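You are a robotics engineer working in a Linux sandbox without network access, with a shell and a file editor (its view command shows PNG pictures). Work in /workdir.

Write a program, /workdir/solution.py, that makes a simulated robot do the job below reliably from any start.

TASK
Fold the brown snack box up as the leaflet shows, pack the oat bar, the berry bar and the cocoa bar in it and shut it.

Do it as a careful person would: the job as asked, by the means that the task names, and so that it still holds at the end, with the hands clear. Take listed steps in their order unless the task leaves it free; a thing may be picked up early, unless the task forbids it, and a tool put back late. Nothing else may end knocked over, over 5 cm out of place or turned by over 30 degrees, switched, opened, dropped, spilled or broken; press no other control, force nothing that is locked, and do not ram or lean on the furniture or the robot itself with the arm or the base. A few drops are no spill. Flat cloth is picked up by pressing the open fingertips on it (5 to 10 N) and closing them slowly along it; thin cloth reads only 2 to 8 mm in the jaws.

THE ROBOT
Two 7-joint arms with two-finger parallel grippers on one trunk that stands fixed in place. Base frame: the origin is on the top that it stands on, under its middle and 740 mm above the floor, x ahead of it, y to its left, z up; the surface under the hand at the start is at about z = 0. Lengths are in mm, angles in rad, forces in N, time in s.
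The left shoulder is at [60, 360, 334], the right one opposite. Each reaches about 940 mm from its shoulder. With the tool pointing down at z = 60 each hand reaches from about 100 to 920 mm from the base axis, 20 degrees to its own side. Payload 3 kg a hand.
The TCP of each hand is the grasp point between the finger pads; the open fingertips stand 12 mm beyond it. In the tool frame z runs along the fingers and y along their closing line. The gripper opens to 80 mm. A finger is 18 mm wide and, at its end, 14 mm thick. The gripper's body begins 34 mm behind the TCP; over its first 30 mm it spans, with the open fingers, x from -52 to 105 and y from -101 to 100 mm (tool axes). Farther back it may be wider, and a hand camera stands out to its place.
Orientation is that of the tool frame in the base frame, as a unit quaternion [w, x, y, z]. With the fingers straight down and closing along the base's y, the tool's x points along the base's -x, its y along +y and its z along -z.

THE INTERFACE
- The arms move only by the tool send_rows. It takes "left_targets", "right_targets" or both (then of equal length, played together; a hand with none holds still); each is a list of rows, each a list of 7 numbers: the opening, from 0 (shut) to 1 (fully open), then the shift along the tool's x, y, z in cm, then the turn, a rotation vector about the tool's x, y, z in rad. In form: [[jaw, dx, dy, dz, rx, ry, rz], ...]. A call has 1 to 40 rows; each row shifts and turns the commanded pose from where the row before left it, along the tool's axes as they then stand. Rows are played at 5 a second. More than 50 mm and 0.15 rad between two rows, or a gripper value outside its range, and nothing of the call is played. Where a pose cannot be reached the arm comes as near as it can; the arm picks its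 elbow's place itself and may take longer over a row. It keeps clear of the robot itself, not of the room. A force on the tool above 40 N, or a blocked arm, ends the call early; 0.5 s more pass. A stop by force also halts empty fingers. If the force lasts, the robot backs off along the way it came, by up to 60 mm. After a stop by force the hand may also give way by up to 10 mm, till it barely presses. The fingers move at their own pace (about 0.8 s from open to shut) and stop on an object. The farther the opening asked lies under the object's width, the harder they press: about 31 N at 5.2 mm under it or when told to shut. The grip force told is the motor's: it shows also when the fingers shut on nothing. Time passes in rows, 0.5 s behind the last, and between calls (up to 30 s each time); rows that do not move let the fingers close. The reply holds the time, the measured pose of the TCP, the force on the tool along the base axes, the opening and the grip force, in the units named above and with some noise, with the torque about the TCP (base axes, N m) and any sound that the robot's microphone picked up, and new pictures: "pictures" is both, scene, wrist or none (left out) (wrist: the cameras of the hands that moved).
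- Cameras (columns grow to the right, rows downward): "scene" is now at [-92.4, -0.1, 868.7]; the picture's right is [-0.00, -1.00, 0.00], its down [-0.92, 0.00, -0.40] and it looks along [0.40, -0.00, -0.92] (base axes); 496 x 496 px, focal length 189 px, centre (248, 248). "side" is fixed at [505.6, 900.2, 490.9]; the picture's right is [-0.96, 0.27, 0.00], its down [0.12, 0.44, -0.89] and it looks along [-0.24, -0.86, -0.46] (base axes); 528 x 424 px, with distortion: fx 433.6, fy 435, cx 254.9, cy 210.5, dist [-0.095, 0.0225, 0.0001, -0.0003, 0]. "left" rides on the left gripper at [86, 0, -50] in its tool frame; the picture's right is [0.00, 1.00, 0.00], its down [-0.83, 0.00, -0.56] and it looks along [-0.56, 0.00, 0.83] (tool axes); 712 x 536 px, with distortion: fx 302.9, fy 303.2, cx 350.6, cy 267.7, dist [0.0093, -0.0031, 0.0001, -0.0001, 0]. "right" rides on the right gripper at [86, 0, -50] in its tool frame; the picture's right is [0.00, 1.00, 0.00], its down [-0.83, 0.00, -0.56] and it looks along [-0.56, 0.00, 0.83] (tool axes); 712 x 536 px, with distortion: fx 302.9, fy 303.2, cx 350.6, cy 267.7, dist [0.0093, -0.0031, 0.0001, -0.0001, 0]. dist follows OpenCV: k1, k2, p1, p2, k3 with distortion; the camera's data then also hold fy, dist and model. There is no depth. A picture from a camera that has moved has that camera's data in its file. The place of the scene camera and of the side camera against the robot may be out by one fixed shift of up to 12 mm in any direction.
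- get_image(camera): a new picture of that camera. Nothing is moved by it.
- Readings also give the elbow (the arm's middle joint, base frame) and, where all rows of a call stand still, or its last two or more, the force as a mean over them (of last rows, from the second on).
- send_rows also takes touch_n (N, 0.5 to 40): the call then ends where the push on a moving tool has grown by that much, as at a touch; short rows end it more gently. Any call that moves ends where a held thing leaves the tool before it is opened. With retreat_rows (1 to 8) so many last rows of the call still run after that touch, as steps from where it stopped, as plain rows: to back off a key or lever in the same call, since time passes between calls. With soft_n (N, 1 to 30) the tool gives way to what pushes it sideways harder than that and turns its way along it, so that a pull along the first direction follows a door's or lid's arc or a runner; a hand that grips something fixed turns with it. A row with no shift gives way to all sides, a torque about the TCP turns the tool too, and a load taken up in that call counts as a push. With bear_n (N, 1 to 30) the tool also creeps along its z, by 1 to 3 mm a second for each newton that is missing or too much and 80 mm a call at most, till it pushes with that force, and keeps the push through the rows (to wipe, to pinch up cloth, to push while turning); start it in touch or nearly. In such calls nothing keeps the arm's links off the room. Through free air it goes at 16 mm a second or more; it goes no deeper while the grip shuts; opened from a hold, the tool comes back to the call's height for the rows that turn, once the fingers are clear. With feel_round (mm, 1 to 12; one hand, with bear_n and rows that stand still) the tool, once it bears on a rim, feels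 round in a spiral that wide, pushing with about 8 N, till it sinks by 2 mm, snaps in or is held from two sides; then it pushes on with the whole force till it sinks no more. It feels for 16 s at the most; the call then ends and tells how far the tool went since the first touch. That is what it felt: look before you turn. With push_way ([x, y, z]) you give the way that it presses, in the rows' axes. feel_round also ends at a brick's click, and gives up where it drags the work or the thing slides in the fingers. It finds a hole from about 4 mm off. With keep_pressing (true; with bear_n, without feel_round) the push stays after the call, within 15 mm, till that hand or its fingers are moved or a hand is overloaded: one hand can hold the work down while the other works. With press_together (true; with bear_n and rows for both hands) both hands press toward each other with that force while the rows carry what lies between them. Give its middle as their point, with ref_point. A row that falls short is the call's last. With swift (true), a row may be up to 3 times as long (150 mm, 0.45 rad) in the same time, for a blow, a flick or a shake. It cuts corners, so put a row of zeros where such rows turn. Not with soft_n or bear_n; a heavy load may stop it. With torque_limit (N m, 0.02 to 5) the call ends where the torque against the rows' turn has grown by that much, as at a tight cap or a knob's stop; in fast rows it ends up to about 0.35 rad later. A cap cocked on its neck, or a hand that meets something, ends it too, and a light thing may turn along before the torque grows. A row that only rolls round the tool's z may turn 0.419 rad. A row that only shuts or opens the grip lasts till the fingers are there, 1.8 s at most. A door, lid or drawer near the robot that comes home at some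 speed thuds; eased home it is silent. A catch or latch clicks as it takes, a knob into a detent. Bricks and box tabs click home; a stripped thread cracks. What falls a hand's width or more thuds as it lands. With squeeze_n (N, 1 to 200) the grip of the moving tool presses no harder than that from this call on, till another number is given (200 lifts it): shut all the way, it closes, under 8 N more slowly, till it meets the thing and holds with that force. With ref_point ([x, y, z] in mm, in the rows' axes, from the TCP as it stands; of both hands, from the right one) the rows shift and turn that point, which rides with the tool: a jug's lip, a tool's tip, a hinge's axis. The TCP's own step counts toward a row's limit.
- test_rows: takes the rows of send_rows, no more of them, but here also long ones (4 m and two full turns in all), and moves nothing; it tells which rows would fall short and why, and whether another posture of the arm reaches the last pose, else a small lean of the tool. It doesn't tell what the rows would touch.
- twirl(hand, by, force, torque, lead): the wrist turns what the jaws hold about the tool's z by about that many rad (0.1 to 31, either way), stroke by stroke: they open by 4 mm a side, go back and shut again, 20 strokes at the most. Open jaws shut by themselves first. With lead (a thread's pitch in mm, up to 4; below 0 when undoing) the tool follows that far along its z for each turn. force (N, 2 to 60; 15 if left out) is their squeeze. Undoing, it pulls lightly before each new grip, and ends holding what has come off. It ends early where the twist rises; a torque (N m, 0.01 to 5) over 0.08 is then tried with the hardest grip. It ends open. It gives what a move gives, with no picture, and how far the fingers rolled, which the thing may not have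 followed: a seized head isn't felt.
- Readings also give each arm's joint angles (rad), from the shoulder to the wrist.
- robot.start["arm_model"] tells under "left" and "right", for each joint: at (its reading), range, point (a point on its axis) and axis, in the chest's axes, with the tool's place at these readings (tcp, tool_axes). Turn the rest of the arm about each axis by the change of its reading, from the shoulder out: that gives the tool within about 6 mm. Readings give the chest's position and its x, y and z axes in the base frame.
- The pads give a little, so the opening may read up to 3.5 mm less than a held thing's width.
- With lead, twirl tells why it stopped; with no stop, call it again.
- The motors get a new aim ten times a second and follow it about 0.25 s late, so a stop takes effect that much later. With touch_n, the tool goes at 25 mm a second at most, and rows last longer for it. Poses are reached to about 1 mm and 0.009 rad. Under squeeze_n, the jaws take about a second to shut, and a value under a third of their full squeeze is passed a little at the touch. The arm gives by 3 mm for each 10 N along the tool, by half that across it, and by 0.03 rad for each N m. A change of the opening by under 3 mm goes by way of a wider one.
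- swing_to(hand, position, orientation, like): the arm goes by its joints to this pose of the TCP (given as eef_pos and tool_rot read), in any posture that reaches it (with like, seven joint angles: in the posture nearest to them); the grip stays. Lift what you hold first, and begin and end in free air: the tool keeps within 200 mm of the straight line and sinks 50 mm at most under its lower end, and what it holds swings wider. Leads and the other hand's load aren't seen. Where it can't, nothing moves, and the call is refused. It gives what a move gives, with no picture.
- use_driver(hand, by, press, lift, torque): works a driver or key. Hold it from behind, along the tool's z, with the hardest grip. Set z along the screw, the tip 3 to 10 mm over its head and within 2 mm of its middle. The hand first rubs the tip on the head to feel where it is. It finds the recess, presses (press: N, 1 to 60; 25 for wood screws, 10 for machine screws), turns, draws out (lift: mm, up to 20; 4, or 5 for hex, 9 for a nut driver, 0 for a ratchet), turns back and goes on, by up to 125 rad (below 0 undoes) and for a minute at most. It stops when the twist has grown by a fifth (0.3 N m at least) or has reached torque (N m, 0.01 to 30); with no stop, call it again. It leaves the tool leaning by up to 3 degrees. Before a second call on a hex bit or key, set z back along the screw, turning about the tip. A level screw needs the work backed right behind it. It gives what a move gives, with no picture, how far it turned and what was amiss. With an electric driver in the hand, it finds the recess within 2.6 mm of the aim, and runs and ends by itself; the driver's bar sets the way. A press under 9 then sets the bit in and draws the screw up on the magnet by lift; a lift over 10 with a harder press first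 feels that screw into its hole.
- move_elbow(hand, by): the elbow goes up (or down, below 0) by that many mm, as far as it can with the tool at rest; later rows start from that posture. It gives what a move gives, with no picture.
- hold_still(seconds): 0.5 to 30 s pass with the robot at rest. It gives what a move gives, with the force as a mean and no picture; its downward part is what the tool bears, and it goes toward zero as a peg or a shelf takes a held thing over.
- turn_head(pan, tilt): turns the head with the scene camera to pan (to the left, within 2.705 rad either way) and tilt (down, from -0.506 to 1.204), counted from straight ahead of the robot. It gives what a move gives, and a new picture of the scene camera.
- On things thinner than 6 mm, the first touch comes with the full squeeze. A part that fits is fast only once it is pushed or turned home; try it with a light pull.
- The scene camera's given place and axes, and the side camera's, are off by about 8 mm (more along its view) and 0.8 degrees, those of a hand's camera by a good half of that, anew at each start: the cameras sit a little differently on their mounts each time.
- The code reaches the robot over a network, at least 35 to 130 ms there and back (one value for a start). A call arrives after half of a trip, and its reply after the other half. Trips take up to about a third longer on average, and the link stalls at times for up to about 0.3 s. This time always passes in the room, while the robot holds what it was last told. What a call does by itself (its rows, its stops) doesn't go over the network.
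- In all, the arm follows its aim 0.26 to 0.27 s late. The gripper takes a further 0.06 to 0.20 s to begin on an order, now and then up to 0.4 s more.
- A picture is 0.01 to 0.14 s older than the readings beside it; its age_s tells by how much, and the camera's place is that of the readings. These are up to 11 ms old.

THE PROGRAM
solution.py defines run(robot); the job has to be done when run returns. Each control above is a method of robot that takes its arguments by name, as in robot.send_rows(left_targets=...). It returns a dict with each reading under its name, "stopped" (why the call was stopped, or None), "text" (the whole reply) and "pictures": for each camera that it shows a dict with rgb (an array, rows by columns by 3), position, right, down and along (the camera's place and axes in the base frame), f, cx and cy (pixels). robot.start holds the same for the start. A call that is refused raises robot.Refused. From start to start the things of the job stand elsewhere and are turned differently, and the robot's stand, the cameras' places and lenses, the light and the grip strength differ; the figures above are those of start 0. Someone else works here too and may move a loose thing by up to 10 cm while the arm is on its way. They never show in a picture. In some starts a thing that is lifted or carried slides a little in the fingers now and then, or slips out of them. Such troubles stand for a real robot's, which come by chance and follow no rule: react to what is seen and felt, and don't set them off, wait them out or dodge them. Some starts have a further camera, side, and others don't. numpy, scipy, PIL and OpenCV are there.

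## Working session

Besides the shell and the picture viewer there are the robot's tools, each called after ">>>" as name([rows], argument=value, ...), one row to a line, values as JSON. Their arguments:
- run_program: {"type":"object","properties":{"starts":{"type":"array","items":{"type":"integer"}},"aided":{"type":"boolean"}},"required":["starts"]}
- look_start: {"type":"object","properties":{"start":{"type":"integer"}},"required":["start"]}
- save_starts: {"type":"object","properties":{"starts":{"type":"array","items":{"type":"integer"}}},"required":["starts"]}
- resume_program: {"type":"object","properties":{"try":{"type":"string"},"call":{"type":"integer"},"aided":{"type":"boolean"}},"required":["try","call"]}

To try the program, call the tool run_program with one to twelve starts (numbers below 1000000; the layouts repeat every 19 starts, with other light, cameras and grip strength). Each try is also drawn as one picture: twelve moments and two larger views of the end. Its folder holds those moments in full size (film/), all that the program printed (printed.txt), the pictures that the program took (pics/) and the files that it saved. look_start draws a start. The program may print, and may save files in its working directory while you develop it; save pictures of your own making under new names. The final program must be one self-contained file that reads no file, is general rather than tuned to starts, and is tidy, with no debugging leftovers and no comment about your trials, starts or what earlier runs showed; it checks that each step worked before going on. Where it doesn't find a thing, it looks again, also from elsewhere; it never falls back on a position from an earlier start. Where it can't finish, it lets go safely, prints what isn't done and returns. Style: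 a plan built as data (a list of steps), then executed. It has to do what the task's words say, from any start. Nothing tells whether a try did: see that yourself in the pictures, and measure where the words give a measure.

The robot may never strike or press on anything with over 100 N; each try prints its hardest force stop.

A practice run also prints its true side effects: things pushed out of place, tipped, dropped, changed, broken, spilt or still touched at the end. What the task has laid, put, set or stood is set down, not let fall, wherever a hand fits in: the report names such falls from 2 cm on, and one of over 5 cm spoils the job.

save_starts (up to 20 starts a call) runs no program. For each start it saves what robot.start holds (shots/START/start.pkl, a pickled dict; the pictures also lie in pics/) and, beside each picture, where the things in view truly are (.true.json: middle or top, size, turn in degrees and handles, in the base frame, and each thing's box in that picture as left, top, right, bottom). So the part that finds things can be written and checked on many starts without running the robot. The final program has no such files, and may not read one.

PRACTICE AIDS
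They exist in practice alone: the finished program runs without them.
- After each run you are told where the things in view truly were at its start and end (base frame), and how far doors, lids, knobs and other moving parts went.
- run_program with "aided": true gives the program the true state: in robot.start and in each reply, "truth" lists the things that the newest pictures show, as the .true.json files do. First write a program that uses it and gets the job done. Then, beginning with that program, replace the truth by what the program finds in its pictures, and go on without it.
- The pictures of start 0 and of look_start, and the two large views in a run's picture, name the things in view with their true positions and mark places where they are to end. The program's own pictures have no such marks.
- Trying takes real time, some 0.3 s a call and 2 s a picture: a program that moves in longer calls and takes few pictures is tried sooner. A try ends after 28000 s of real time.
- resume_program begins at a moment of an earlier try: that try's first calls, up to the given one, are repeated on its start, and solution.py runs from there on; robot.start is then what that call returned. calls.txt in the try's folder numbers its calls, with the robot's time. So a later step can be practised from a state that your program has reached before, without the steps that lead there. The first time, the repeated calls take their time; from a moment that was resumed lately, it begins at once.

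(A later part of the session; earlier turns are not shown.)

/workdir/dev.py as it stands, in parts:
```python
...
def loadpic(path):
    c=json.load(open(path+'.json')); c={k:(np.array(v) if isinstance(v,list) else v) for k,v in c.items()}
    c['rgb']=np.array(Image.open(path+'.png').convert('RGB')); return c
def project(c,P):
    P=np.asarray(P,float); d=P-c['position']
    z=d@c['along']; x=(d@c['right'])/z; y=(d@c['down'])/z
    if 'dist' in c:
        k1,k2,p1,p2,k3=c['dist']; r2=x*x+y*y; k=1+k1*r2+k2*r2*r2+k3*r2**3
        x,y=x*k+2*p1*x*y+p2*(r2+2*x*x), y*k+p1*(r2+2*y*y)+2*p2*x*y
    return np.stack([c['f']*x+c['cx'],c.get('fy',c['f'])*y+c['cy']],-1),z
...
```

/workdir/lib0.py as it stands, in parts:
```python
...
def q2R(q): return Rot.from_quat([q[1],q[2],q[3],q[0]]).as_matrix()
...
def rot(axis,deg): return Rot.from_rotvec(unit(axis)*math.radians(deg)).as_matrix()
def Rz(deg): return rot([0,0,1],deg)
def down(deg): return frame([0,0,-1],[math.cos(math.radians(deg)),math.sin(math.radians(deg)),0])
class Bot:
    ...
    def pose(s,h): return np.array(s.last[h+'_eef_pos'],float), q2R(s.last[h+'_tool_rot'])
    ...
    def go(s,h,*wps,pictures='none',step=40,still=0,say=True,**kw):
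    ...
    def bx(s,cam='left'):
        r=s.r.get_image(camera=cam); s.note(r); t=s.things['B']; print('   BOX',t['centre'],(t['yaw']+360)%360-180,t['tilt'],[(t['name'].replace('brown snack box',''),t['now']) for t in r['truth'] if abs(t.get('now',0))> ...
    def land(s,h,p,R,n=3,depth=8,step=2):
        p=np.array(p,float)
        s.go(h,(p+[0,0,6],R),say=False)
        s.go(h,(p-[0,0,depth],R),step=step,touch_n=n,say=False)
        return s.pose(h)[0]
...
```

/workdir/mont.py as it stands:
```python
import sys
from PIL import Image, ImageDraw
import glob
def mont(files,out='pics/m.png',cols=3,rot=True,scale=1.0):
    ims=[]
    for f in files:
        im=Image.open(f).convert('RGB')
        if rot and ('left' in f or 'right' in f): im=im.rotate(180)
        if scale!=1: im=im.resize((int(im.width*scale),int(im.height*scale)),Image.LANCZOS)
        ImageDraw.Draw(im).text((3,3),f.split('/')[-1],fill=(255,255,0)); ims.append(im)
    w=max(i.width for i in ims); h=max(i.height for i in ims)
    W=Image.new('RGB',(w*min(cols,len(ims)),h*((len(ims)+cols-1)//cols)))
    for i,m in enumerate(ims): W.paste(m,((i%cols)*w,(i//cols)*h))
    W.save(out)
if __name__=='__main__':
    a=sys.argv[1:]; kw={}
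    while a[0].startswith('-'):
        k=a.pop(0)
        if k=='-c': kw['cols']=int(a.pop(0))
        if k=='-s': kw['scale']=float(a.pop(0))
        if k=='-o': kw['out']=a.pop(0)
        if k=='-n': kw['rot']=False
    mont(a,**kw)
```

View /workdir/pics/lay.png

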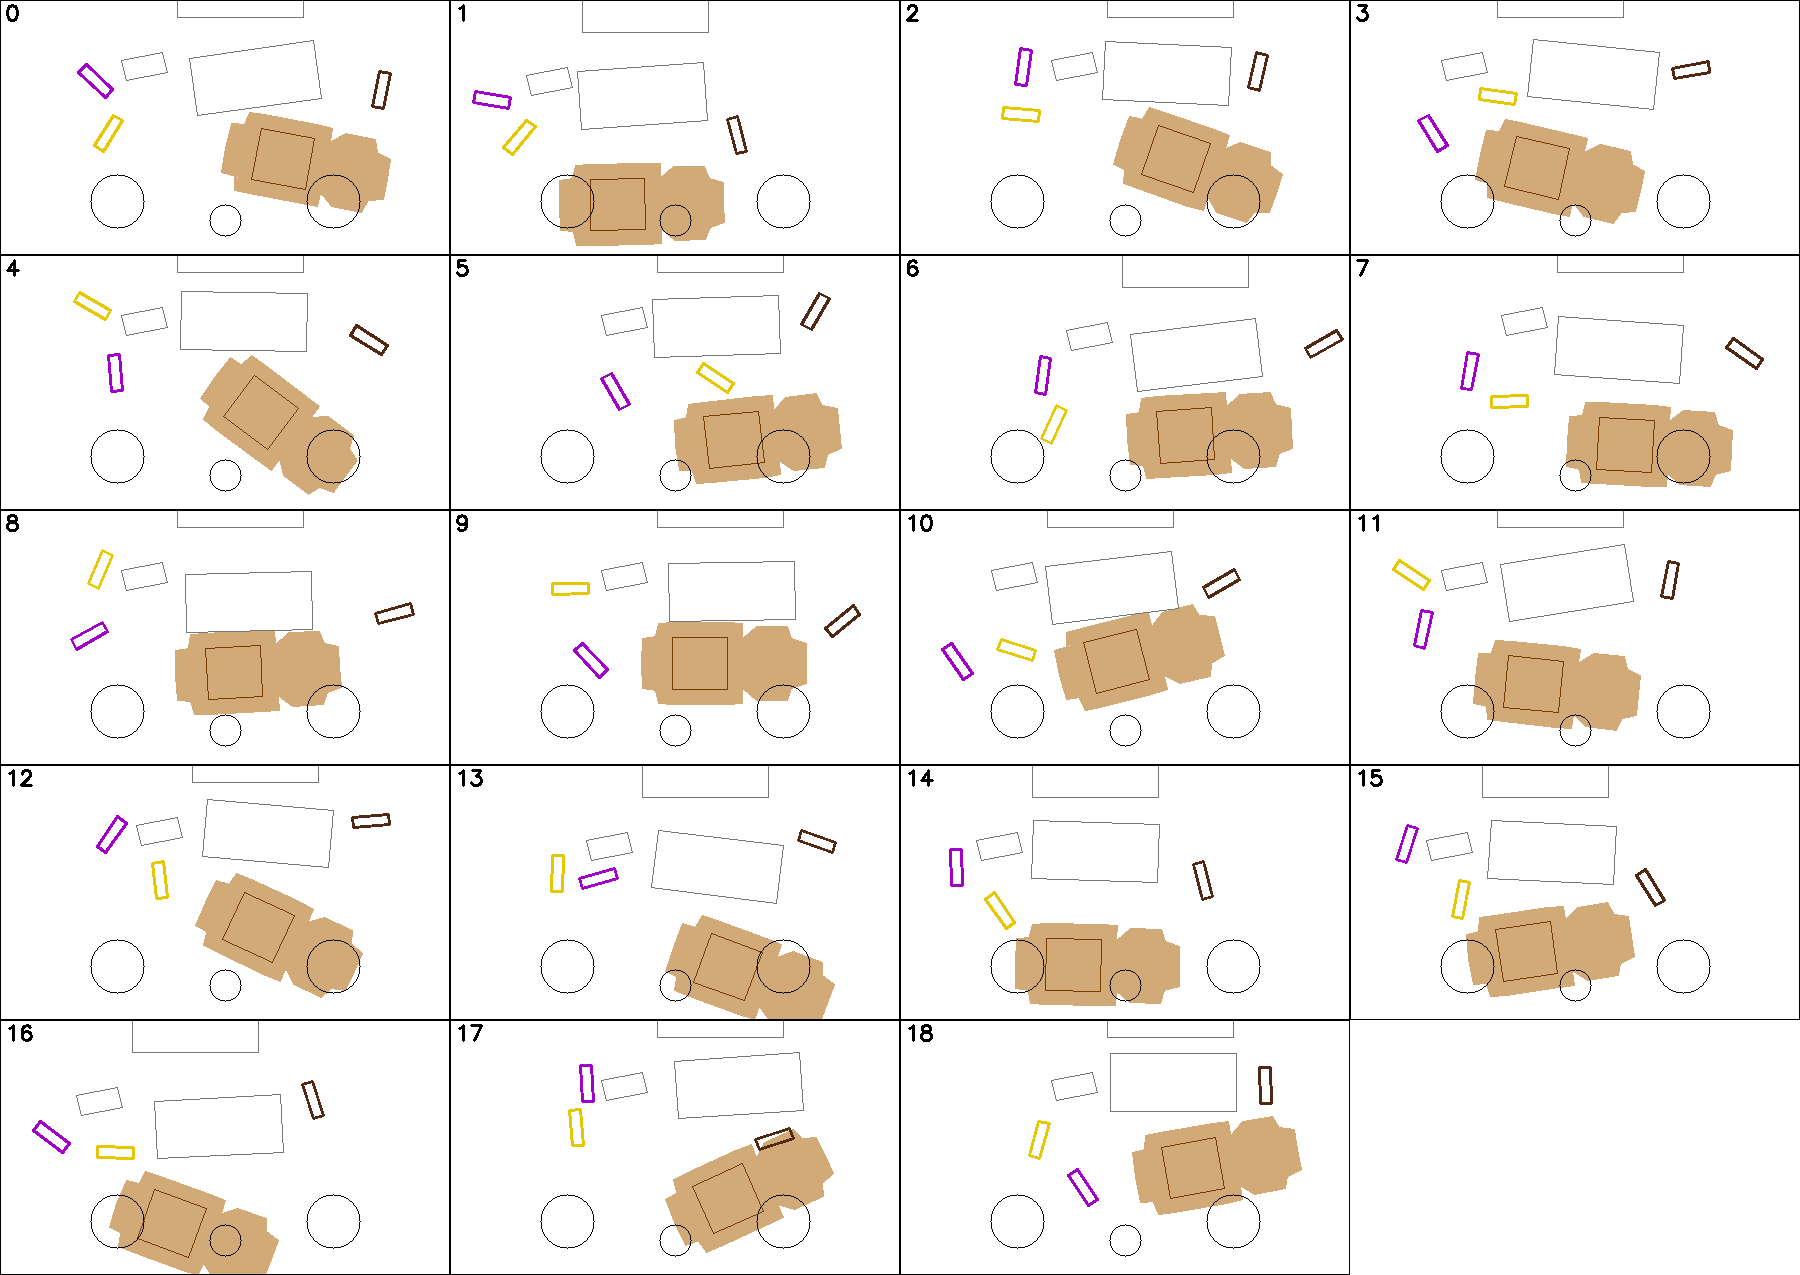

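```bash
cd /workdir; cat lib0.py > solution.py; cat >> solution.py <<'E'
def run(robot):
    b=Bot(robot); h='left'
    c,a=b.bx(h)
    def drag(tag,R,jaw,N,d,turn,step=4,at=(0,0),zt=15.3):
        nonlocal c,a
        B=Rz(a); b.jaw[h]=jaw
        p=c+B@[at[0],at[1],0]
        b.go(h,(p+[0,0,zt+20],R),say=False,still=3)
        q=b.land(h,p+[0,0,zt],R)
        b.go(h,b.cmd[h],still=8,bear_n=N,say=False); F0=b.last[h+'_contact_force']; p0,R0=b.pose(h)
        n=max(1,int(max(np.linalg.norm(d)/step,abs(turn)/2)))
        b.go(h,*[(b.cmd[h][0]+np.array([d[0],d[1],0])*k/n,Rz(turn*k/n)@R) for k in range(1,n+1)],bear_n=N,say=False)
        p1,R1=b.pose(h); F=b.last[h+'_contact_force']; T=b.last[h+'_wrist_torque']
        b.cmd[h]=b.pose(h)
        b.go(h,(p1+[0,0,25],R1),say=False)
        c0,a0=c,a; c,a=b.bx(h)
        print(tag,'N',N,'z',q[2],'hand',p1-p0,'card',c+Rz(a)@[at[0],at[1],0]-p,'turn',turn,a-a0,'F',F0,F,T)
    drag('open',down(180),1,10,(-30,30),0)
    drag('open',down(180),1,20,(0,-30),0)
    drag('open fast',down(180),1,10,(0,30),0,step=15)
    drag('closed tx4',rot([1,0,0],4)@down(180),0,10,(0,-30),0,zt=16.3)
    drag('closed tx4',rot([1,0,0],4)@down(180),0,4,(0,30),0,zt=16.3)
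    drag('open ty30',rot([0,1,0],-30)@down(180),1,10,(0,-30),0,zt=18)
    drag('open arc',down(180),1,10,(0,50),15)
    drag('open turn',down(180),1,10,(0,0),15)
E
```

```text
(no output)
```

>>> resume_program(try="runs/005_start4", call=16, aided=true)

```text
start 4: the program ran to its end; ended at 100 s after 57 calls; force stops 4, the hardest at 57 N; side effects: none; picture: runs/023_start4/film.png
truly, at the start (base frame, mm): brown snack box middle [196.0, -119.0, 2.0], turned 143.0 degrees; oat bar middle [551.0, 444.0, 10.0], turned 60.0 degrees; brown snack box inside top [195.0, -120.0, 3.0], turned 143.0 degrees; berry bar middle [327.0, 366.0, 10.0], turned -175.0 degrees; cocoa bar middle [438.0, -478.0, 10.0], turned 58.0 degrees; battery pack middle [500.0, 270.0, 13.0], turned -168.0 degrees; leaflet middle [500.0, -63.0, 133.0], turned -91.0 degrees; charging chart middle [761.0, -50.0, 133.0], turned 90.0 degrees; battery pack middle [960.0, 150.0, 28.0], turned 90.0 degrees; brown snack box left front ear middle [355.0, -91.0, 2.0], turned to -0.0 degrees (shut 90.0, open 0.0); battery pack middle [960.0, 260.0, 28.0], turned 90.0 degrees; brown snack box left side middle [284.0, -185.0, 2.0], turned to 0.0 degrees (shut 90.0, open 0.0)
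truly, at the end (base frame, mm): brown snack box middle [188.0, -16.0, 2.0], turned 153.0 degrees; oat bar middle [551.0, 444.0, 10.0], turned 60.0 degrees; brown snack box inside top [187.0, -18.0, 3.0], turned 153.0 degrees; berry bar middle [327.0, 366.0, 10.0], turned -175.0 degrees; cocoa bar middle [438.0, -478.0, 10.0], turned 58.0 degrees; brown snack box left side middle [286.0, -67.0, 2.0], turned to 0.2 degrees (shut 90.0, open 0.0); brown snack box right side middle [90.0, 34.0, 2.0], turned to 0.2 degrees (shut 90.0, open 0.0); brown snack box front wall middle [241.0, 86.0, 2.0], turned to 0.0 degrees (shut 90.0, open 0.0); brown snack box back wall middle [135.0, -119.0, 2.0], turned to 0.0 degrees (shut 90.0, open 0.0); brown snack box wall top middle [253.0, 110.0, 2.0], turned to -0.0 degrees (shut 90.0, open 0.0); brown snack box left front ear middle [339.0, 38.0, 2.0], turned to 0.0 degrees (shut 90.0, open 0.0); brown snack box left back ear middle [233.0, -169.0, 2.0], turned to 0.2 degrees (shut 90.0, open 0.0); brown snack box right front ear middle [144.0, 139.0, 2.0], turned to 0.0 degrees (shut 90.0, open 0.0); brown snack box right back ear middle [37.0, -68.0, 2.0], turned to 0.3 degrees (shut 90.0, open 0.0); brown snack box inner wall middle [265.0, 134.0, 2.0], turned to -0.0 degrees (shut 90.0, open 0.0); brown snack box lid middle [84.0, -216.0, 2.0], turned to -0.0 degrees (shut 90.0, open 0.0)
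truly, parts that move: brown snack box left front ear turns from 90 (shut) to 0 (open) degrees: -0 at the start, -0 to -0 on the way, 0 at the end; brown snack box left side turns from 90 (shut) to 0 (open) degrees: 0 at the start, 0 to 0.2 on the way, 0.2 at the end; brown snack box front wall turns from 90 (shut) to 0 (open) degrees: 0 at the start, 0 to 0.1 on the way, 0 at the end; brown snack box wall top turns from 90 (shut) to 0 (open) degrees: -0 at the start, -0 to -0 on the way, -0 at the end; brown snack box right side turns from 90 (shut) to 0 (open) degrees: 0.2 at the start, 0.2 to 0.3 on the way, 0.2 at the end; brown snack box right front ear turns from 90 (shut) to 0 (open) degrees: 0 at the start, 0 to 0 on the way, 0 at the end; brown snack box inner wall turns from 90 (shut) to 0 (open) degrees: -0 at the start, -0 to -0 on the way, -0 at the end; brown snack box back wall turns from 90 (shut) to 0 (open) degrees: -0 at the start, -0 to -0 on the way, 0 at the end
   BOX [210.0, -48.0, 2.0] -32.0 0 []
   BOX [188.0, -35.0, 2.0] -31.0 0 []
open N 10 z 15.6 hand [-29.2  28.5  -0.2] card [-22.  13.   0.] turn 0 1.0 F [0.5, 4.0, 10.9] [3.5, -1.3, 10.3] [0.06, -0.02, -0.04]
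   > stopped in row 2 (left hand): the force on the tool passed its limit at 57 N (the readings are from after the 
   BOX [188.0, -38.0, 2.0] -31.0 0 []
open N 20 z 15.4 hand [ 0.5 -1.7  0.5] card [ 0. -3.  0.] turn 0 0.0 F [-2.3, 5.3, 21.2] [0.7, 0.0, 1.5] [0.02, 0.02, 0.0]
   > stopped in row 2 (left hand): the force on the tool passed its limit at 40 N (the readings are from after the 
   BOX [188.0, -25.0, 2.0] -30.0 0 []
open fast N 10 z 15.3 hand [-1.  27.3  0. ] card [ 0. 13.  0.] turn 0 1.0 F [-0.8, 1.3, 11.4] [0.0, 0.6, 1.0] [-0.07, 0.06, 0.01]
   > stopped in row 5 (left hand): the force on the tool passed its limit at 40 N (the readings are from after the 
   BOX [187.0, -39.0, 2.0] -31.0 0 []
closed tx4 N 10 z 16.1 hand [ -0.8 -13.9   0.8] card [ -1. -14.   0.] turn 0 -1.0 F [-1.1, 0.3, 9.0] [0.2, 1.4, 4.3] [-0.1, 0.03, -0.05]
   BOX [187.0, -25.0, 2.0] -30.0 0 []
closed tx4 N 4 z 16.3 hand [ 0.  30.2  0.1] card [ 0. 14.  0.] turn 0 1.0 F [-0.2, 0.0, 3.4] [0.3, -2.0, 2.6] [-0.08, 0.01, 0.02]
   > stopped in row 6 (left hand): the force on the tool passed its limit at 40 N (the readings are from after the 
   BOX [189.0, -38.0, 2.0] -30.0 0 []
open ty30 N 10 z 18.3 hand [ -0.2 -19.7   0.4] card [  2. -13.   0.] turn 0 0.0 F [-1.7, 0.4, 10.4] [-0.2, -0.2, 0.7] [0.03, 0.01, 0.0]
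   BOX [188.0, -16.0, 2.0] -28.0 0 []
open arc N 10 z 15.4 hand [ 0.5 48.1 -0.1] card [-1. 22.  0.] turn 15 2.0 F [-1.4, 2.4, 10.3] [0.4, -3.1, 10.7] [0.13, 0.03, -0.12]
   BOX [188.0, -16.0, 2.0] -27.0 0 []
open turn N 10 z 15.3 hand [ 0.8 -1.1  0.3] card [0. 0. 0.] turn 15 1.0 F [-0.6, 3.1, 12.5] [0.9, 0.0, 11.2] [0.12, -0.01, -0.32]
```

```bash
cd /workdir; python3 - <<'E'
s=open('solution.py').read()
i=s.index("    drag('open',down(180),1,10,(-30,30),0)")
s=s[:i]+'''    T=rot([1,0,0],4)@down(180)
    drag('closed tx4 slow',T,0,6,(-20,30),0,zt=16.3,step=1)
    drag('closed tx4 slow',T,0,6,(0,30),0,zt=16.3,step=1)
    drag('closed tx4 slow',T,0,6,(0,-30),0,zt=16.3,step=1)
    drag('closed tx4 2',T,0,6,(0,30),0,zt=16.3,step=2)
    drag('closed tx4 2',T,0,12,(0,-30),0,zt=16.3,step=2)
    T=rot([0,1,0],-25)@rot([1,0,0],6)@down(180)
    drag('closed ty25 2',T,0,6,(0,30),0,zt=19,step=2)
    drag('closed ty25 6',T,0,6,(0,-30),0,zt=19,step=6)
    T=rot([0,1,0],-45)@rot([1,0,0],6)@down(180)
    drag('closed ty45 2',T,0,6,(0,30),0,zt=19,step=2)
    drag('closed ty45 6',T,0,6,(0,-30),0,zt=19,step=6)
    for v in (70,76):
        T=Rz(a)@rot([1,0,0],-28)@down(90); b.jaw[h]=1
        b.go(h,(c+Rz(a)@[0,v,40],T),say=False,still=3)
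        print(v,b.land(h,c+Rz(a)@[0,v,18],T))
        for k in range(8):
            b.go(h,(b.cmd[h][0]+Rz(a)@[0,2,0],T),bear_n=3,still=2,say=False); print(Rz(-a)@(b.pose(h)[0]-c),b.last[h+'_contact_force'])
        b.cmd[h]=b.pose(h); b.go(h,(b.cmd[h][0]+[0,0,30],T),say=False); c,a=b.bx(h)
'''
open('solution.py','w').write(s)
E
```

```text
(no output)
```

>>> resume_program(try="runs/005_start4", call=16, aided=true)

```text
start 4: the program ran to its end; ended at 150 s after 90 calls; force stops 1, the hardest at 40 N; side effects: sb box is still touched; picture: runs/024_start4/film.png
truly, at the start (base frame, mm): brown snack box middle [196.0, -119.0, 2.0], turned 143.0 degrees; oat bar middle [551.0, 444.0, 10.0], turned 60.0 degrees; brown snack box inside top [195.0, -120.0, 3.0], turned 143.0 degrees; berry bar middle [327.0, 366.0, 10.0], turned -175.0 degrees; cocoa bar middle [438.0, -478.0, 10.0], turned 58.0 degrees; battery pack middle [500.0, 270.0, 13.0], turned -168.0 degrees; leaflet middle [500.0, -63.0, 133.0], turned -91.0 degrees; charging chart middle [761.0, -50.0, 133.0], turned 90.0 degrees; battery pack middle [960.0, 150.0, 28.0], turned 90.0 degrees; brown snack box left front ear middle [355.0, -91.0, 2.0], turned to -0.0 degrees (shut 90.0, open 0.0); battery pack middle [960.0, 260.0, 28.0], turned 90.0 degrees; brown snack box left side middle [284.0, -185.0, 2.0], turned to 0.0 degrees (shut 90.0, open 0.0)
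truly, at the end (base frame, mm): brown snack box middle [184.0, -16.0, 2.0], turned 151.0 degrees; oat bar middle [551.0, 444.0, 10.0], turned 60.0 degrees; brown snack box inside top [184.0, -17.0, 3.0], turned 151.0 degrees; berry bar middle [327.0, 366.0, 10.0], turned -175.0 degrees; cocoa bar middle [438.0, -478.0, 10.0], turned 58.0 degrees; brown snack box front wall middle [241.0, 85.0, 2.0], turned to 0.1 degrees (shut 90.0, open 0.0); brown snack box right side middle [88.0, 38.0, 2.0], turned to 0.2 degrees (shut 90.0, open 0.0); brown snack box wall top middle [254.0, 108.0, 2.0], turned to 0.0 degrees (shut 90.0, open 0.0); brown snack box left side middle [281.0, -70.0, 2.0], turned to 0.2 degrees (shut 90.0, open 0.0); brown snack box right front ear middle [146.0, 140.0, 2.0], turned to 0.0 degrees (shut 90.0, open 0.0); brown snack box inner wall middle [267.0, 131.0, 2.0], turned to -0.0 degrees (shut 90.0, open 0.0); brown snack box back wall middle [128.0, -116.0, 2.0], turned to 0.0 degrees (shut 90.0, open 0.0); brown snack box left front ear middle [338.0, 33.0, 2.0], turned to 0.0 degrees (shut 90.0, open 0.0); brown snack box right back ear middle [32.0, -62.0, 2.0], turned to 0.3 degrees (shut 90.0, open 0.0); brown snack box left back ear middle [224.0, -170.0, 2.0], turned to 0.2 degrees (shut 90.0, open 0.0); brown snack box lid middle [74.0, -212.0, 2.0], turned to -0.0 degrees (shut 90.0, open 0.0)
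truly, parts that move: brown snack box left front ear turns from 90 (shut) to 0 (open) degrees: -0 at the start, -0 to -0 on the way, 0 at the end; brown snack box left side turns from 90 (shut) to 0 (open) degrees: 0 at the start, 0 to 0.2 on the way, 0.2 at the end; brown snack box front wall turns from 90 (shut) to 0 (open) degrees: 0 at the start, 0 to 0.1 on the way, 0.1 at the end; brown snack box wall top turns from 90 (shut) to 0 (open) degrees: -0 at the start, -0 to -0 on the way, 0 at the end; brown snack box right side turns from 90 (shut) to 0 (open) degrees: 0.2 at the start, 0.2 to 0.2 on the way, 0.2 at the end; brown snack box right front ear turns from 90 (shut) to 0 (open) degrees: 0 at the start, 0 to 0 on the way, 0 at the end; brown snack box inner wall turns from 90 (shut) to 0 (open) degrees: -0 at the start, -0 to -0 on the way, -0 at the end; brown snack box back wall turns from 90 (shut) to 0 (open) degrees: -0 at the start, -0 to 0.1 on the way, 0 at the end
N
[-1.46 25.14 31.  ] [0.0, 0.4, 0.2]
   > the left forearm leant on something, up to 39 N
   > hardest press of base, trunk or arm so far: 37 N
   > stopped in row 3 (left hand): the arm was blocked (forearm on the robot's body); the commanded pose is now the
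[-2.14 24.51 30.  ] [0.4, -0.1, -0.1]
   > left hand out of reach, approached as far as the arm can: row 1 (row 1: joint 6 at its end (1 is at the should
   > hardest press of base, trunk or arm so far: 37 N
[-2.28 24.55 30.9 ] [0.8, 0.6, 0.2]
   > left hand out of reach, approached as far as the arm can: row 2 (row 2: joint 6 at its end (1 is at the should
   > hardest press of base, trunk or arm so far: 37 N
[-3.87 24.9  31.9 ] [0.6, 0.5, -0.6]
   > left hand out of reach, approached as far as the arm can: row 1 (row 1: joint 6 at its end (1 is at the should
   > hardest press of base, trunk or arm so far: 37 N
[-5.4  25.75 31.7 ] [0.4, -0.5, 0.9]
   > left hand out of reach, approached as far as the arm can: row 1 (row 1: joint 6 at its end (1 is at the should
   > hardest press of base, trunk or arm so far: 37 N
   BOX [195.0, -23.0, 2.0] -30.0 0 []
   > left hand out of reach, approached as far as the arm can: row 1 (row 1: joint 6 at its end (1 is at the should
   > hardest press of base, trunk or arm so far: 37 N
   > left hand out of reach, approached as far as the arm can: row 1 (row 1: joint 6 at its end (1 is at the should
   > hardest press of base, trunk or arm so far: 37 N
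   > hardest press of base, trunk or arm so far: 37 N
76 [200.9   4.3  25.2]
   > hardest press of base, trunk or arm so far: 37 N
[-9.72 26.84 23.9 ] [0.7, 0.0, 2.7]
   > hardest press of base, trunk or arm so far: 37 N
[-10.63  27.    23.5 ] [0.9, -0.7, 5.0]
   > hardest press of base, trunk or arm so far: 37 N
[-11.74  26.94  23.1 ] [2.8, -0.7, 5.9]
   > hardest press of base, trunk or arm so far: 37 N
[-13.54  27.05  23.2 ] [2.2, -0.9, 6.2]
   > hardest press of base, trunk or arm so far: 37 N
[-15.92  27.18  23.1 ] [2.6, -1.5, 7.4]
   > hardest press of base, trunk or arm so far: 37 N
[-17.7   26.85  22.9 ] [2.9, -1.2, 9.3]
   > hardest press of base, trunk or arm so far: 37 N
[-19.69  27.31  22.7 ] [2.1, -2.1, 9.1]
   > hardest press of base, trunk or arm so far: 37 N
[-21.95  27.62  23.  ] [2.5, -2.3, 9.1]
   > left hand out of reach, approached as far as the arm can: row 1 (row 1: joint 6 at its end (1 is at the should
   > hardest press of base, trunk or arm so far: 37 N
   BOX [184.0, -16.0, 2.0] -29.0 0 []
```

```bash
cd /workdir; grep -v "hardest press" runs/024_start4/printed.txt | cut -c1-200 | head -50
```

```text
   BOX [210.0, -48.0, 2.0] -32.0 0 []
   BOX [192.0, -28.0, 2.0] -30.0 0 []
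closed tx4 slow N 6 z 16.2 hand [-21.9  29.3   0.1] card [-18.  20.   0.] turn 0 2.0 F [1.1, 0.8, 5.1] [1.5, -1.3, 7.2] [-0.08, -0.04, 0.02]
   BOX [191.0, -8.0, 2.0] -30.0 0 []
closed tx4 slow N 6 z 15.9 hand [-0.5 29.4  0.1] card [-1. 20.  0.] turn 0 0.0 F [-1.3, 0.2, 5.6] [-1.1, -2.3, 5.6] [-0.07, -0.02, 0.02]
   BOX [193.0, -29.0, 2.0] -30.0 0 []
closed tx4 slow N 6 z 16.1 hand [ -0.1 -29.3   0.3] card [  2. -21.   0.] turn 0 0.0 F [-1.1, -0.5, 6.3] [0.0, 2.4, 4.4] [-0.02, 0.03, 0.0]
   BOX [191.0, -9.0, 2.0] -30.0 0 []
closed tx4 2 N 6 z 16.0 hand [-0.3 29.8 -0.2] card [-2. 20.  0.] turn 0 0.0 F [1.4, 1.7, 7.0] [0.2, -1.8, 5.2] [-0.12, 0.01, -0.01]
   > stopped in row 7 (left hand): the force on the tool passed its limit at 40 N (the readings are from after the 
   BOX [192.0, -21.0, 2.0] -30.0 0 []
closed tx4 2 N 12 z 16.0 hand [  0.  -11.1   0.2] card [  1. -12.   0.] turn 0 0.0 F [-1.9, 4.4, 12.8] [0.3, 0.9, 4.6] [-0.02, 0.01, -0.02]
   BOX [192.0, 0.0, 2.0] -29.0 0 []
closed ty25 2 N 6 z 18.9 hand [ 0.  29.9  0.1] card [ 0. 21.  0.] turn 0 1.0 F [-1.9, -0.4, 5.6] [-0.6, -2.0, 4.9] [-0.08, -0.01, -0.02]
   BOX [194.0, -23.0, 2.0] -30.0 0 []
closed ty25 6 N 6 z 18.7 hand [  0.5 -29.3  -0.1] card [  2. -23.   0.] turn 0 -1.0 F [-2.2, -0.5, 5.8] [-0.1, 3.0, 9.0] [-0.02, 0.03, -0.02]
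   > left hand out of reach, approached as far as the arm can: row 3 (row 3: the arm would meet the robot's body; s
   > left hand out of reach, approached as far as the arm can: row 1 (row 1: the arm would meet the robot's body; s
   > left hand out of reach, approached as far as the arm can: row 1 (row 1: the arm would meet the robot's body; s
   > left hand out of reach, approached as far as the arm can: row 1 (row 1: the arm would meet the robot's body; s
   BOX [194.0, -23.0, 2.0] -30.0 0 []
closed ty45 2 N 6 z 31.8 hand [ 0.1  1.2 -0.4] card [0. 0. 0.] turn 0 0.0 F [0.1, 0.3, 0.4] [0.2, 0.6, 0.0] [0.0, -0.02, 0.0]
   > left hand out of reach, approached as far as the arm can: row 1 (row 1: the arm would meet the robot's body; s
   > left hand out of reach, approached as far as the arm can: row 1 (row 1: the arm would meet the robot's body; s
   > stopped in row 1 (left hand): the arm was blocked (hand on something outside); the commanded pose is now the m
   BOX [195.0, -24.0, 2.0] -30.0 0 []
closed ty45 6 N 6 z 33.7 hand [ 0.4 -1.4  0. ] card [ 1. -1.  0.] turn 0 0.0 F [-1.9, -0.4, 4.7] [-0.4, 3.7, 8.8] [-0.02, 0.85, -0.32]
   > left hand out of reach, approached as far as the arm can: row 7 (row 7: joint 6 at its end (1 is at the should
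   > left hand out of reach, approached as far as the arm can: row 1 (row 1: the arm would meet the robot's body; s
70 [209.1  -3.7  33.5]
   > left hand out of reach, approached as far as the arm can: row 1 (row 1: the arm would meet the robot's body; s
[ 1.22 24.49 33.6 ] [-0.3, 0.5, -0.6]
   > left hand out of reach, approached as far as the arm can: row 1 (row 1: the arm would meet the robot's body; s
[ 0.52 24.9  32.6 ] [0.8, 0.2, -0.9]
   > left hand out of reach, approached as far as the arm can: row 1 (row 1: the arm would meet the robot's body; s
[ 0.09 24.65 32.7 ] [-0.6, 0.5, 0.2]
   > left hand out of reach, approached as far as the arm can: row 2 (row 2: the arm would meet the robot's body; s
   > the left forearm leant on something, up to 16 N
[-1.46 25.14 31.  ] [0.0, 0.4, 0.2]
   > the left forearm leant on something, up to 39 N
   > stopped in row 3 (left hand): the arm was blocked (forearm on the robot's body); the commanded pose is now the
[-2.14 24.51 30.  ] [0.4, -0.1, -0.1]
   > left hand out of reach, approached as far as the arm can: row 1 (row 1: joint 6 at its end (1 is at the should
[-2.28 24.55 30.9 ] [0.8, 0.6, 0.2]
   > left hand out of reach, approached as far as the arm can: row 2 (row 2: joint 6 at its end (1 is at the should
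[-3.87 24.9  31.9 ] [0.6, 0.5, -0.6]
   > left hand out of reach, approached as far as the arm can: row 1 (row 1: joint 6 at its end (1 is at the should
[-5.4  25.75 31.7 ] [0.4, -0.5, 0.9]
   > left hand out of reach, approached as far as the arm can: row 1 (row 1: joint 6 at its end (1 is at the should
   BOX [195.0, -23.0, 2.0] -30.0 0 []
```

```bash
cd /workdir; ls shots/*/pics/*side.png | tr '\n' ' '; python3 mont.py -c 3 -s 1.2 $(ls shots/*/pics/*side.png | head -6)
```

```text
shots/0/pics/000_side.png shots/1/pics/000_side.png shots/10/pics/000_side.png shots/11/pics/000_side.png shots/12/pics/000_side.png shots/13/pics/000_side.png shots/14/pics/000_side.png shots/15/pics/000_side.png shots/16/pics/000_side.png shots/17/pics/000_side.png shots/18/pics/000_side.png shots/2/pics/000_side.png shots/3/pics/000_side.png shots/4/pics/000_side.png shots/5/pics/000_side.png shots/6/pics/000_side.png shots/7/pics/000_side.png shots/8/pics/000_side.png shots/9/pics/000_side.png 
```

View /workdir/pics/m.png

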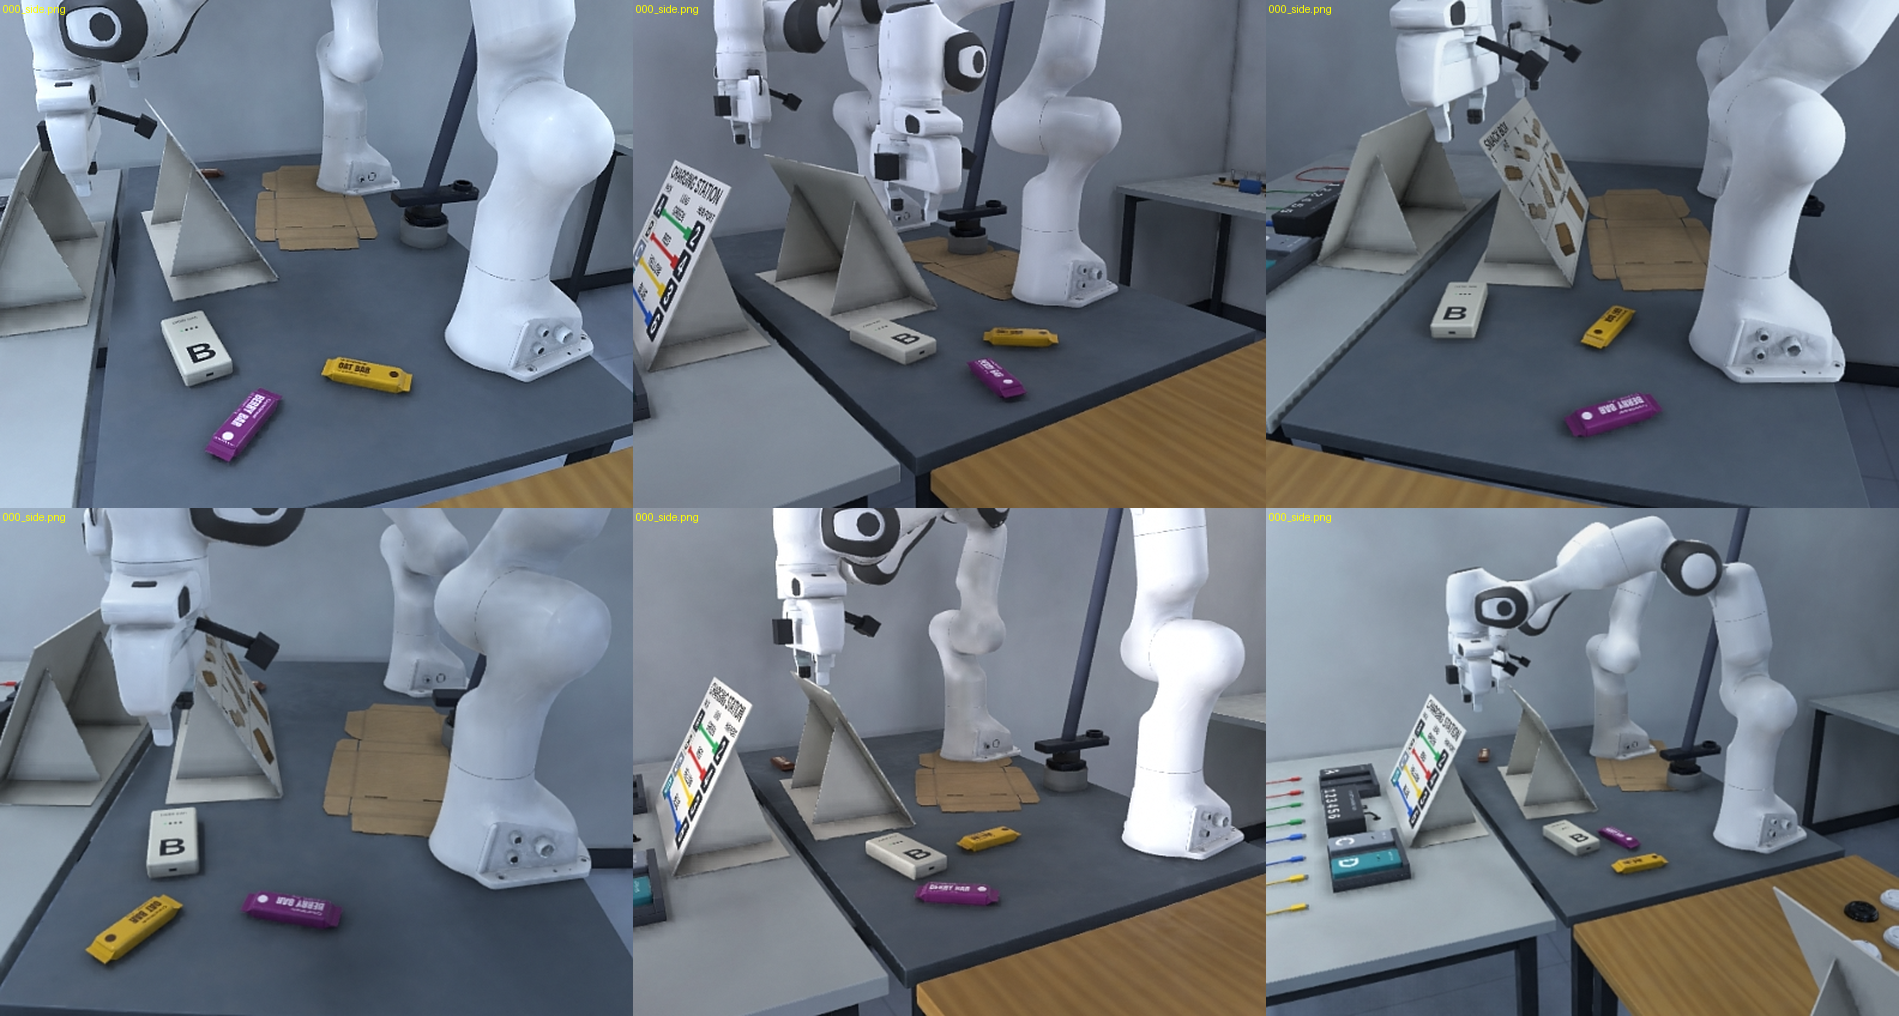

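```bash
cd /workdir; python3 - <<'E'
import pickle,numpy as np
np.set_printoptions(suppress=True,precision=3,linewidth=200)
for s in (0,5):
    st=pickle.load(open(f'shots/{s}/start.pkl','rb'))
    print([k for k in st])
    for h in ('left','right'):
        m=st['arm_model'][h]
        for k in m: print(h,k,np.array(m[k]).tolist())
E
```

```text
['stopped', 'text', 'clock', 'left_eef_pos', 'left_tool_rot', 'left_contact_force', 'left_wrist_torque', 'left_width', 'left_finger_force', 'left_joint angles', 'left_elbow', 'right_eef_pos', 'right_tool_rot', 'right_contact_force', 'right_wrist_torque', 'right_width', 'right_finger_force', 'right_joint angles', 'right_elbow', 'chest position', 'chest axes', 'head pan, tilt', 'pictures', 'arm_model']
left at [0.30404, 0.29409, 0.09512, 1.93365, -0.03473, 0.91508, 0.41626]
left range [[-2.86234, 2.86234], [-1.72788, 1.72788], [-2.86234, 2.86234], [0.10472, 3.03687], [-2.86234, 2.86234], [-0.57596, 3.12414], [-3.64774, 2.07694]]
left point [[60.0, 360.0, 0.0], [60.0, 360.0, 0.0], [147.4, 332.6, 302.5], [220.1, 301.6, 278.7], [545.6, 160.8, 110.0], [545.6, 160.8, 110.0], [626.1, 125.2, 3.0]]
left axis [[0.0, 0.0, -1.0], [0.2994, 0.9541, 0.0], [-0.2766, 0.0868, -0.9571], [0.3848, 0.9226, -0.0275], [-0.725, 0.3206, 0.6096], [0.4043, 0.9146, 0.0], [-0.0001, 0.0001, 1.0]]
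left slides [False, False, False, False, False, False, False]
left tcp [626.1, 125.2, -97.0]
left tool_axes [[-1.0, 0.0, -0.0001], [0.0, 1.0, -0.0001], [0.0001, -0.0001, -1.0]]
right at [0.02985, -0.09669, 0.00349, 2.2602, 0.00035, 0.97808, 0.03299]
right range [[-2.86234, 2.86234], [-1.72788, 1.72788], [-2.86234, 2.86234], [0.10472, 3.03687], [-2.86234, 2.86234], [-0.57596, 3.12414], [-3.64774, 2.07694]]
right point [[60.0, -360.0, 0.0], [60.0, -360.0, 0.0], [29.5, -360.9, 314.6], [111.6, -358.2, 322.5], [475.9, -346.1, 176.5], [475.9, -346.1, 176.5], [563.9, -343.2, 69.5]]
right axis [[0.0, 0.0, 1.0], [-0.0298, 0.9996, 0.0], [-0.0966, -0.0029, 0.9953], [-0.0333, 0.9994, -0.0003], [0.829, 0.0274, -0.5586], [-0.0331, 0.9995, 0.0], [0.0, 0.0, -1.0]]
right slides [False, False, False, False, False, False, False]
right tcp [563.9, -343.2, -30.5]
right tool_axes [[-1.0, 0.0, 0.0], [0.0, 1.0, 0.0], [0.0, 0.0, -1.0]]
['stopped', 'text', 'clock', 'left_eef_pos', 'left_tool_rot', 'left_contact_force', 'left_wrist_torque', 'left_width', 'left_finger_force', 'left_joint angles', 'left_elbow', 'right_eef_pos', 'right_tool_rot', 'right_contact_force', 'right_wrist_torque', 'right_width', 'right_finger_force', 'right_joint angles', 'right_elbow', 'chest position', 'chest axes', 'head pan, tilt', 'pictures', 'arm_model']
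left at [0.47054, 0.60022, 0.09774, 1.42471, -0.06126, 1.11928, 0.57805]
left range [[-2.86234, 2.86234], [-1.72788, 1.72788], [-2.86234, 2.86234], [0.10472, 3.03687], [-2.86234, 2.86234], [-0.57596, 3.12414], [-3.64774, 2.07694]]
left point [[60.0, 360.0, 0.0], [60.0, 360.0, 0.0], [219.1, 279.1, 260.8], [275.8, 241.2, 214.4], [598.1, 37.0, 121.1], [598.1, 37.0, 121.1], [671.8, -11.1, 14.1]]
left axis [[0.0, 0.0, -1.0], [0.4533, 0.8913, 0.0], [-0.5035, 0.2561, -0.8252], [0.523, 0.8506, -0.0551], [-0.7537, 0.4917, 0.4361], [0.5464, 0.8376, 0.0], [-0.0002, 0.0001, 1.0]]
left slides [False, False, False, False, False, False, False]
left tcp [671.9, -11.1, -85.9]
left tool_axes [[-1.0, 0.0, -0.0002], [0.0, 1.0, -0.0001], [0.0002, -0.0001, -1.0]]
right at [-0.3159, -0.37298, -0.00471, 2.43892, -0.00209, 1.07582, -0.31957]
right range [[-2.86234, 2.86234], [-1.72788, 1.72788], [-2.86234, 2.86234], [0.10472, 3.03687], [-2.86234, 2.86234], [-0.57596, 3.12414], [-3.64774, 2.07694]]
right point [[60.0, -360.0, 0.0], [60.0, -360.0, 0.0], [-49.5, -324.2, 294.3], [23.5, -348.5, 324.4], [381.4, -467.0, 214.5], [381.4, -467.0, 214.5], [464.9, -494.7, 107.5]]
right axis [[0.0, 0.0, 1.0], [0.3107, 0.9505, 0.0], [-0.3464, 0.1132, 0.9312], [0.3149, 0.9491, 0.0017], [0.8354, -0.2763, -0.4751], [0.314, 0.9494, 0.0], [-0.0001, 0.0, -1.0]]
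right slides [False, False, False, False, False, False, False]
right tcp [464.9, -494.7, 7.5]
right tool_axes [[-1.0, -0.0001, 0.0001], [-0.0001, 1.0, 0.0], [-0.0001, 0.0, -1.0]]
```

```bash
cd /workdir; cat > panda.py <<'E'
import numpy as np, math
from scipy.spatial.transform import Rotation as Rot
DH=[(0,334,0),(0,0,-90),(0,316,90),(82.5,0,90),(-82.5,384,-90),(0,0,90),(88,0,90)]
SIGN={'right':np.array([1,1,1,-1,1,-1,1.]),'left':np.array([-1,1,-1,-1,-1,-1,-1.])}
ZERO=np.array([0,0,0,0,0,math.pi,0])
LIM=np.array([[-2.86234,2.86234],[-1.72788,1.72788],[-2.86234,2.86234],[0.10472,3.03687],[-2.86234,2.86234],[-0.57596,3.12414],[-3.64774,2.07694]])
BASE={'left':np.array([60,360,0.]),'right':np.array([60,-360,0.])}
TOOL=np.array([[-1,0,0,0],[0,-1,0,0],[0,0,1,207],[0,0,0,1.]])
def frames(h,q):
    th=SIGN[h]*np.asarray(q)+ZERO; T=np.eye(4); T[:3,3]=BASE[h]; out=[T]
    for (a,d,al),t in zip(DH,th):
        ca,sa=round(math.cos(math.radians(al))),round(math.sin(math.radians(al))); c,s=math.cos(t),math.sin(t)
        T=T@np.array([[c,-s,0,a],[s*ca,c*ca,-sa,-sa*d],[s*sa,c*sa,ca,ca*d],[0,0,0,1]]); out.append(T)
    out.append(T@TOOL); return out
def fk(h,q):
    T=frames(h,q)[-1]; return T[:3,3],T[:3,:3]
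def jac(h,F):
    A=np.array([f[:3,2] for f in F[1:8]])*SIGN[h][:,None]; P=np.array([f[:3,3] for f in F[1:8]])
    return np.vstack([np.cross(A,F[-1][:3,3]-P).T/300,A.T])
def ik(h,p,R,q0,it=60,pull=0.0,ref=None):
    q=np.array(q0,float)
    for k in range(it):
        F=frames(h,q); e=np.r_[(p-F[-1][:3,3])/300,Rot.from_matrix(R@F[-1][:3,:3].T).as_rotvec()]
        J=jac(h,F); Jp=J.T@np.linalg.inv(J@J.T+1e-5*np.eye(6)); dq=Jp@e
        if pull and k<it-6: dq+=(np.eye(7)-Jp@J)@(ref-q)*pull
        elif np.abs(e).max()<1e-5: break
        q=np.clip(q+dq*min(1,0.3/max(1e-9,np.abs(dq).max())),LIM[:,0],LIM[:,1])
    pc,Rc=fk(h,q)
    return q,np.linalg.norm(p-pc)+300*np.linalg.norm(Rot.from_matrix(R@Rc.T).as_rotvec())
BALLS={0:[(0,0,20,75),(0,0,80,65),(0,0,140,58),(-70,30,25,55),(-70,-30,25,55),(-110,35,10,45),(-110,-35,10,45)],
 1:[(0,-75,0,56),(0,-30,0,60),(0,-25,-70,58),(0,0,-130,60)],
 2:[(0,0,30,58),(0,0,75,56),(0,-70,25,58),(0,-130,0,58),(0,-180,0,56)],
 3:[(0,0,-100,58),(25,15,-55,56),(82,58,0,54),(82,25,0,55)],
 4:[(0,0,25,55),(0,0,58,54),(-55,50,15,56),(-82,100,0,57)],
 5:[(0,35,0,50),(0,82,0,49),(0,0,-230,56),(0,35,-180,52),(0,72,-135,34),(0,85,-95,32),(0,88,-55,38)],
 6:[(0,0,5,50),(45,0,0,50),(88,38,0,45),(88,-10,0,46)],
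 7:[(0,0,70,46)],
 8:[(x,y,z,29) for x in (0,) for y in (-75,-38,0,38,75) for z in (-62,-88)]+[(-36,0,-52,20),(-36,0,-72,20),(45,0,-88,16),(66,0,-78,14),(88,0,-66,23),(-55,0,-122,28)]}
def balls(h,q,first=0):
    F=frames(h,q); out=[]
    for i,b in BALLS.items():
        if i<first: continue
        b=np.array(b,float); out.append(np.c_[b[:,:3]@F[i][:3,:3].T+F[i][:3,3],b[:,3],np.full(len(b),i)])
    return np.vstack(out)
MAST=np.array([(0,0,15,48),(0,0,55,40),(15,15,92,22),(15,-15,92,22),(-30,0,92,32),(-75,0,92,32)]+[(-5-0.185*(z-100),0,z,20) for z in range(110,860,25)],float)
E
cat > ov.py <<'E'
import pickle,cv2,sys,numpy as np
from panda import *; from dev import *; from lib0 import q2R
ims=[]
for s,cam in ((12,'side'),(0,'side'),(1,'side'),(13,'side')):
    st=pickle.load(open(f'shots/{s}/start.pkl','rb')); c=loadpic(f'shots/{s}/pics/000_{cam}'); k=1.8
    im=cv2.resize(c['rgb'][...,::-1],None,fx=k,fy=k,interpolation=cv2.INTER_CUBIC)
    for h in ('left','right'):
        p,R=fk(h,st[h+'_joint angles']); print(p-st[h+'_eef_pos'],Rot.from_matrix(R.T@q2R(st[h+'_tool_rot'])).as_rotvec().round(3))
    B=np.vstack([balls(h,st[h+'_joint angles'])[:,:4] for h in ('left','right')]+[MAST])
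    uv,z=project(c,B[:,:3])
    for (u,v),d,r in zip(uv,z,B[:,3]): cv2.circle(im,(int(u*k),int(v*k)),int(r*c['f']/d*k),(0,0,255),1)
    ims.append(im)
cv2.imwrite('pics/m.png',np.vstack([np.hstack(ims[:2]),np.hstack(ims[2:])]))
E
python3 ov.py
```

```text
[ 0.12  0.94 -1.15] [ 0. -0.  0.]
[ 0.19 -0.45  0.15] [-0.  0.  0.]
[ 0.04  0.71 -0.54] [ 0. -0.  0.]
[ 0.29 -0.27  0.05] [-0.  0. -0.]
[-0.4   0.15 -0.22] [ 0. -0. -0.]
[ 0.18 -0.43 -0.86] [-0. -0. -0.]
[-0.3  -0.76 -0.43] [-0. -0. -0.]
[-0.4  -0.32 -0.44] [-0. -0.  0.]
```

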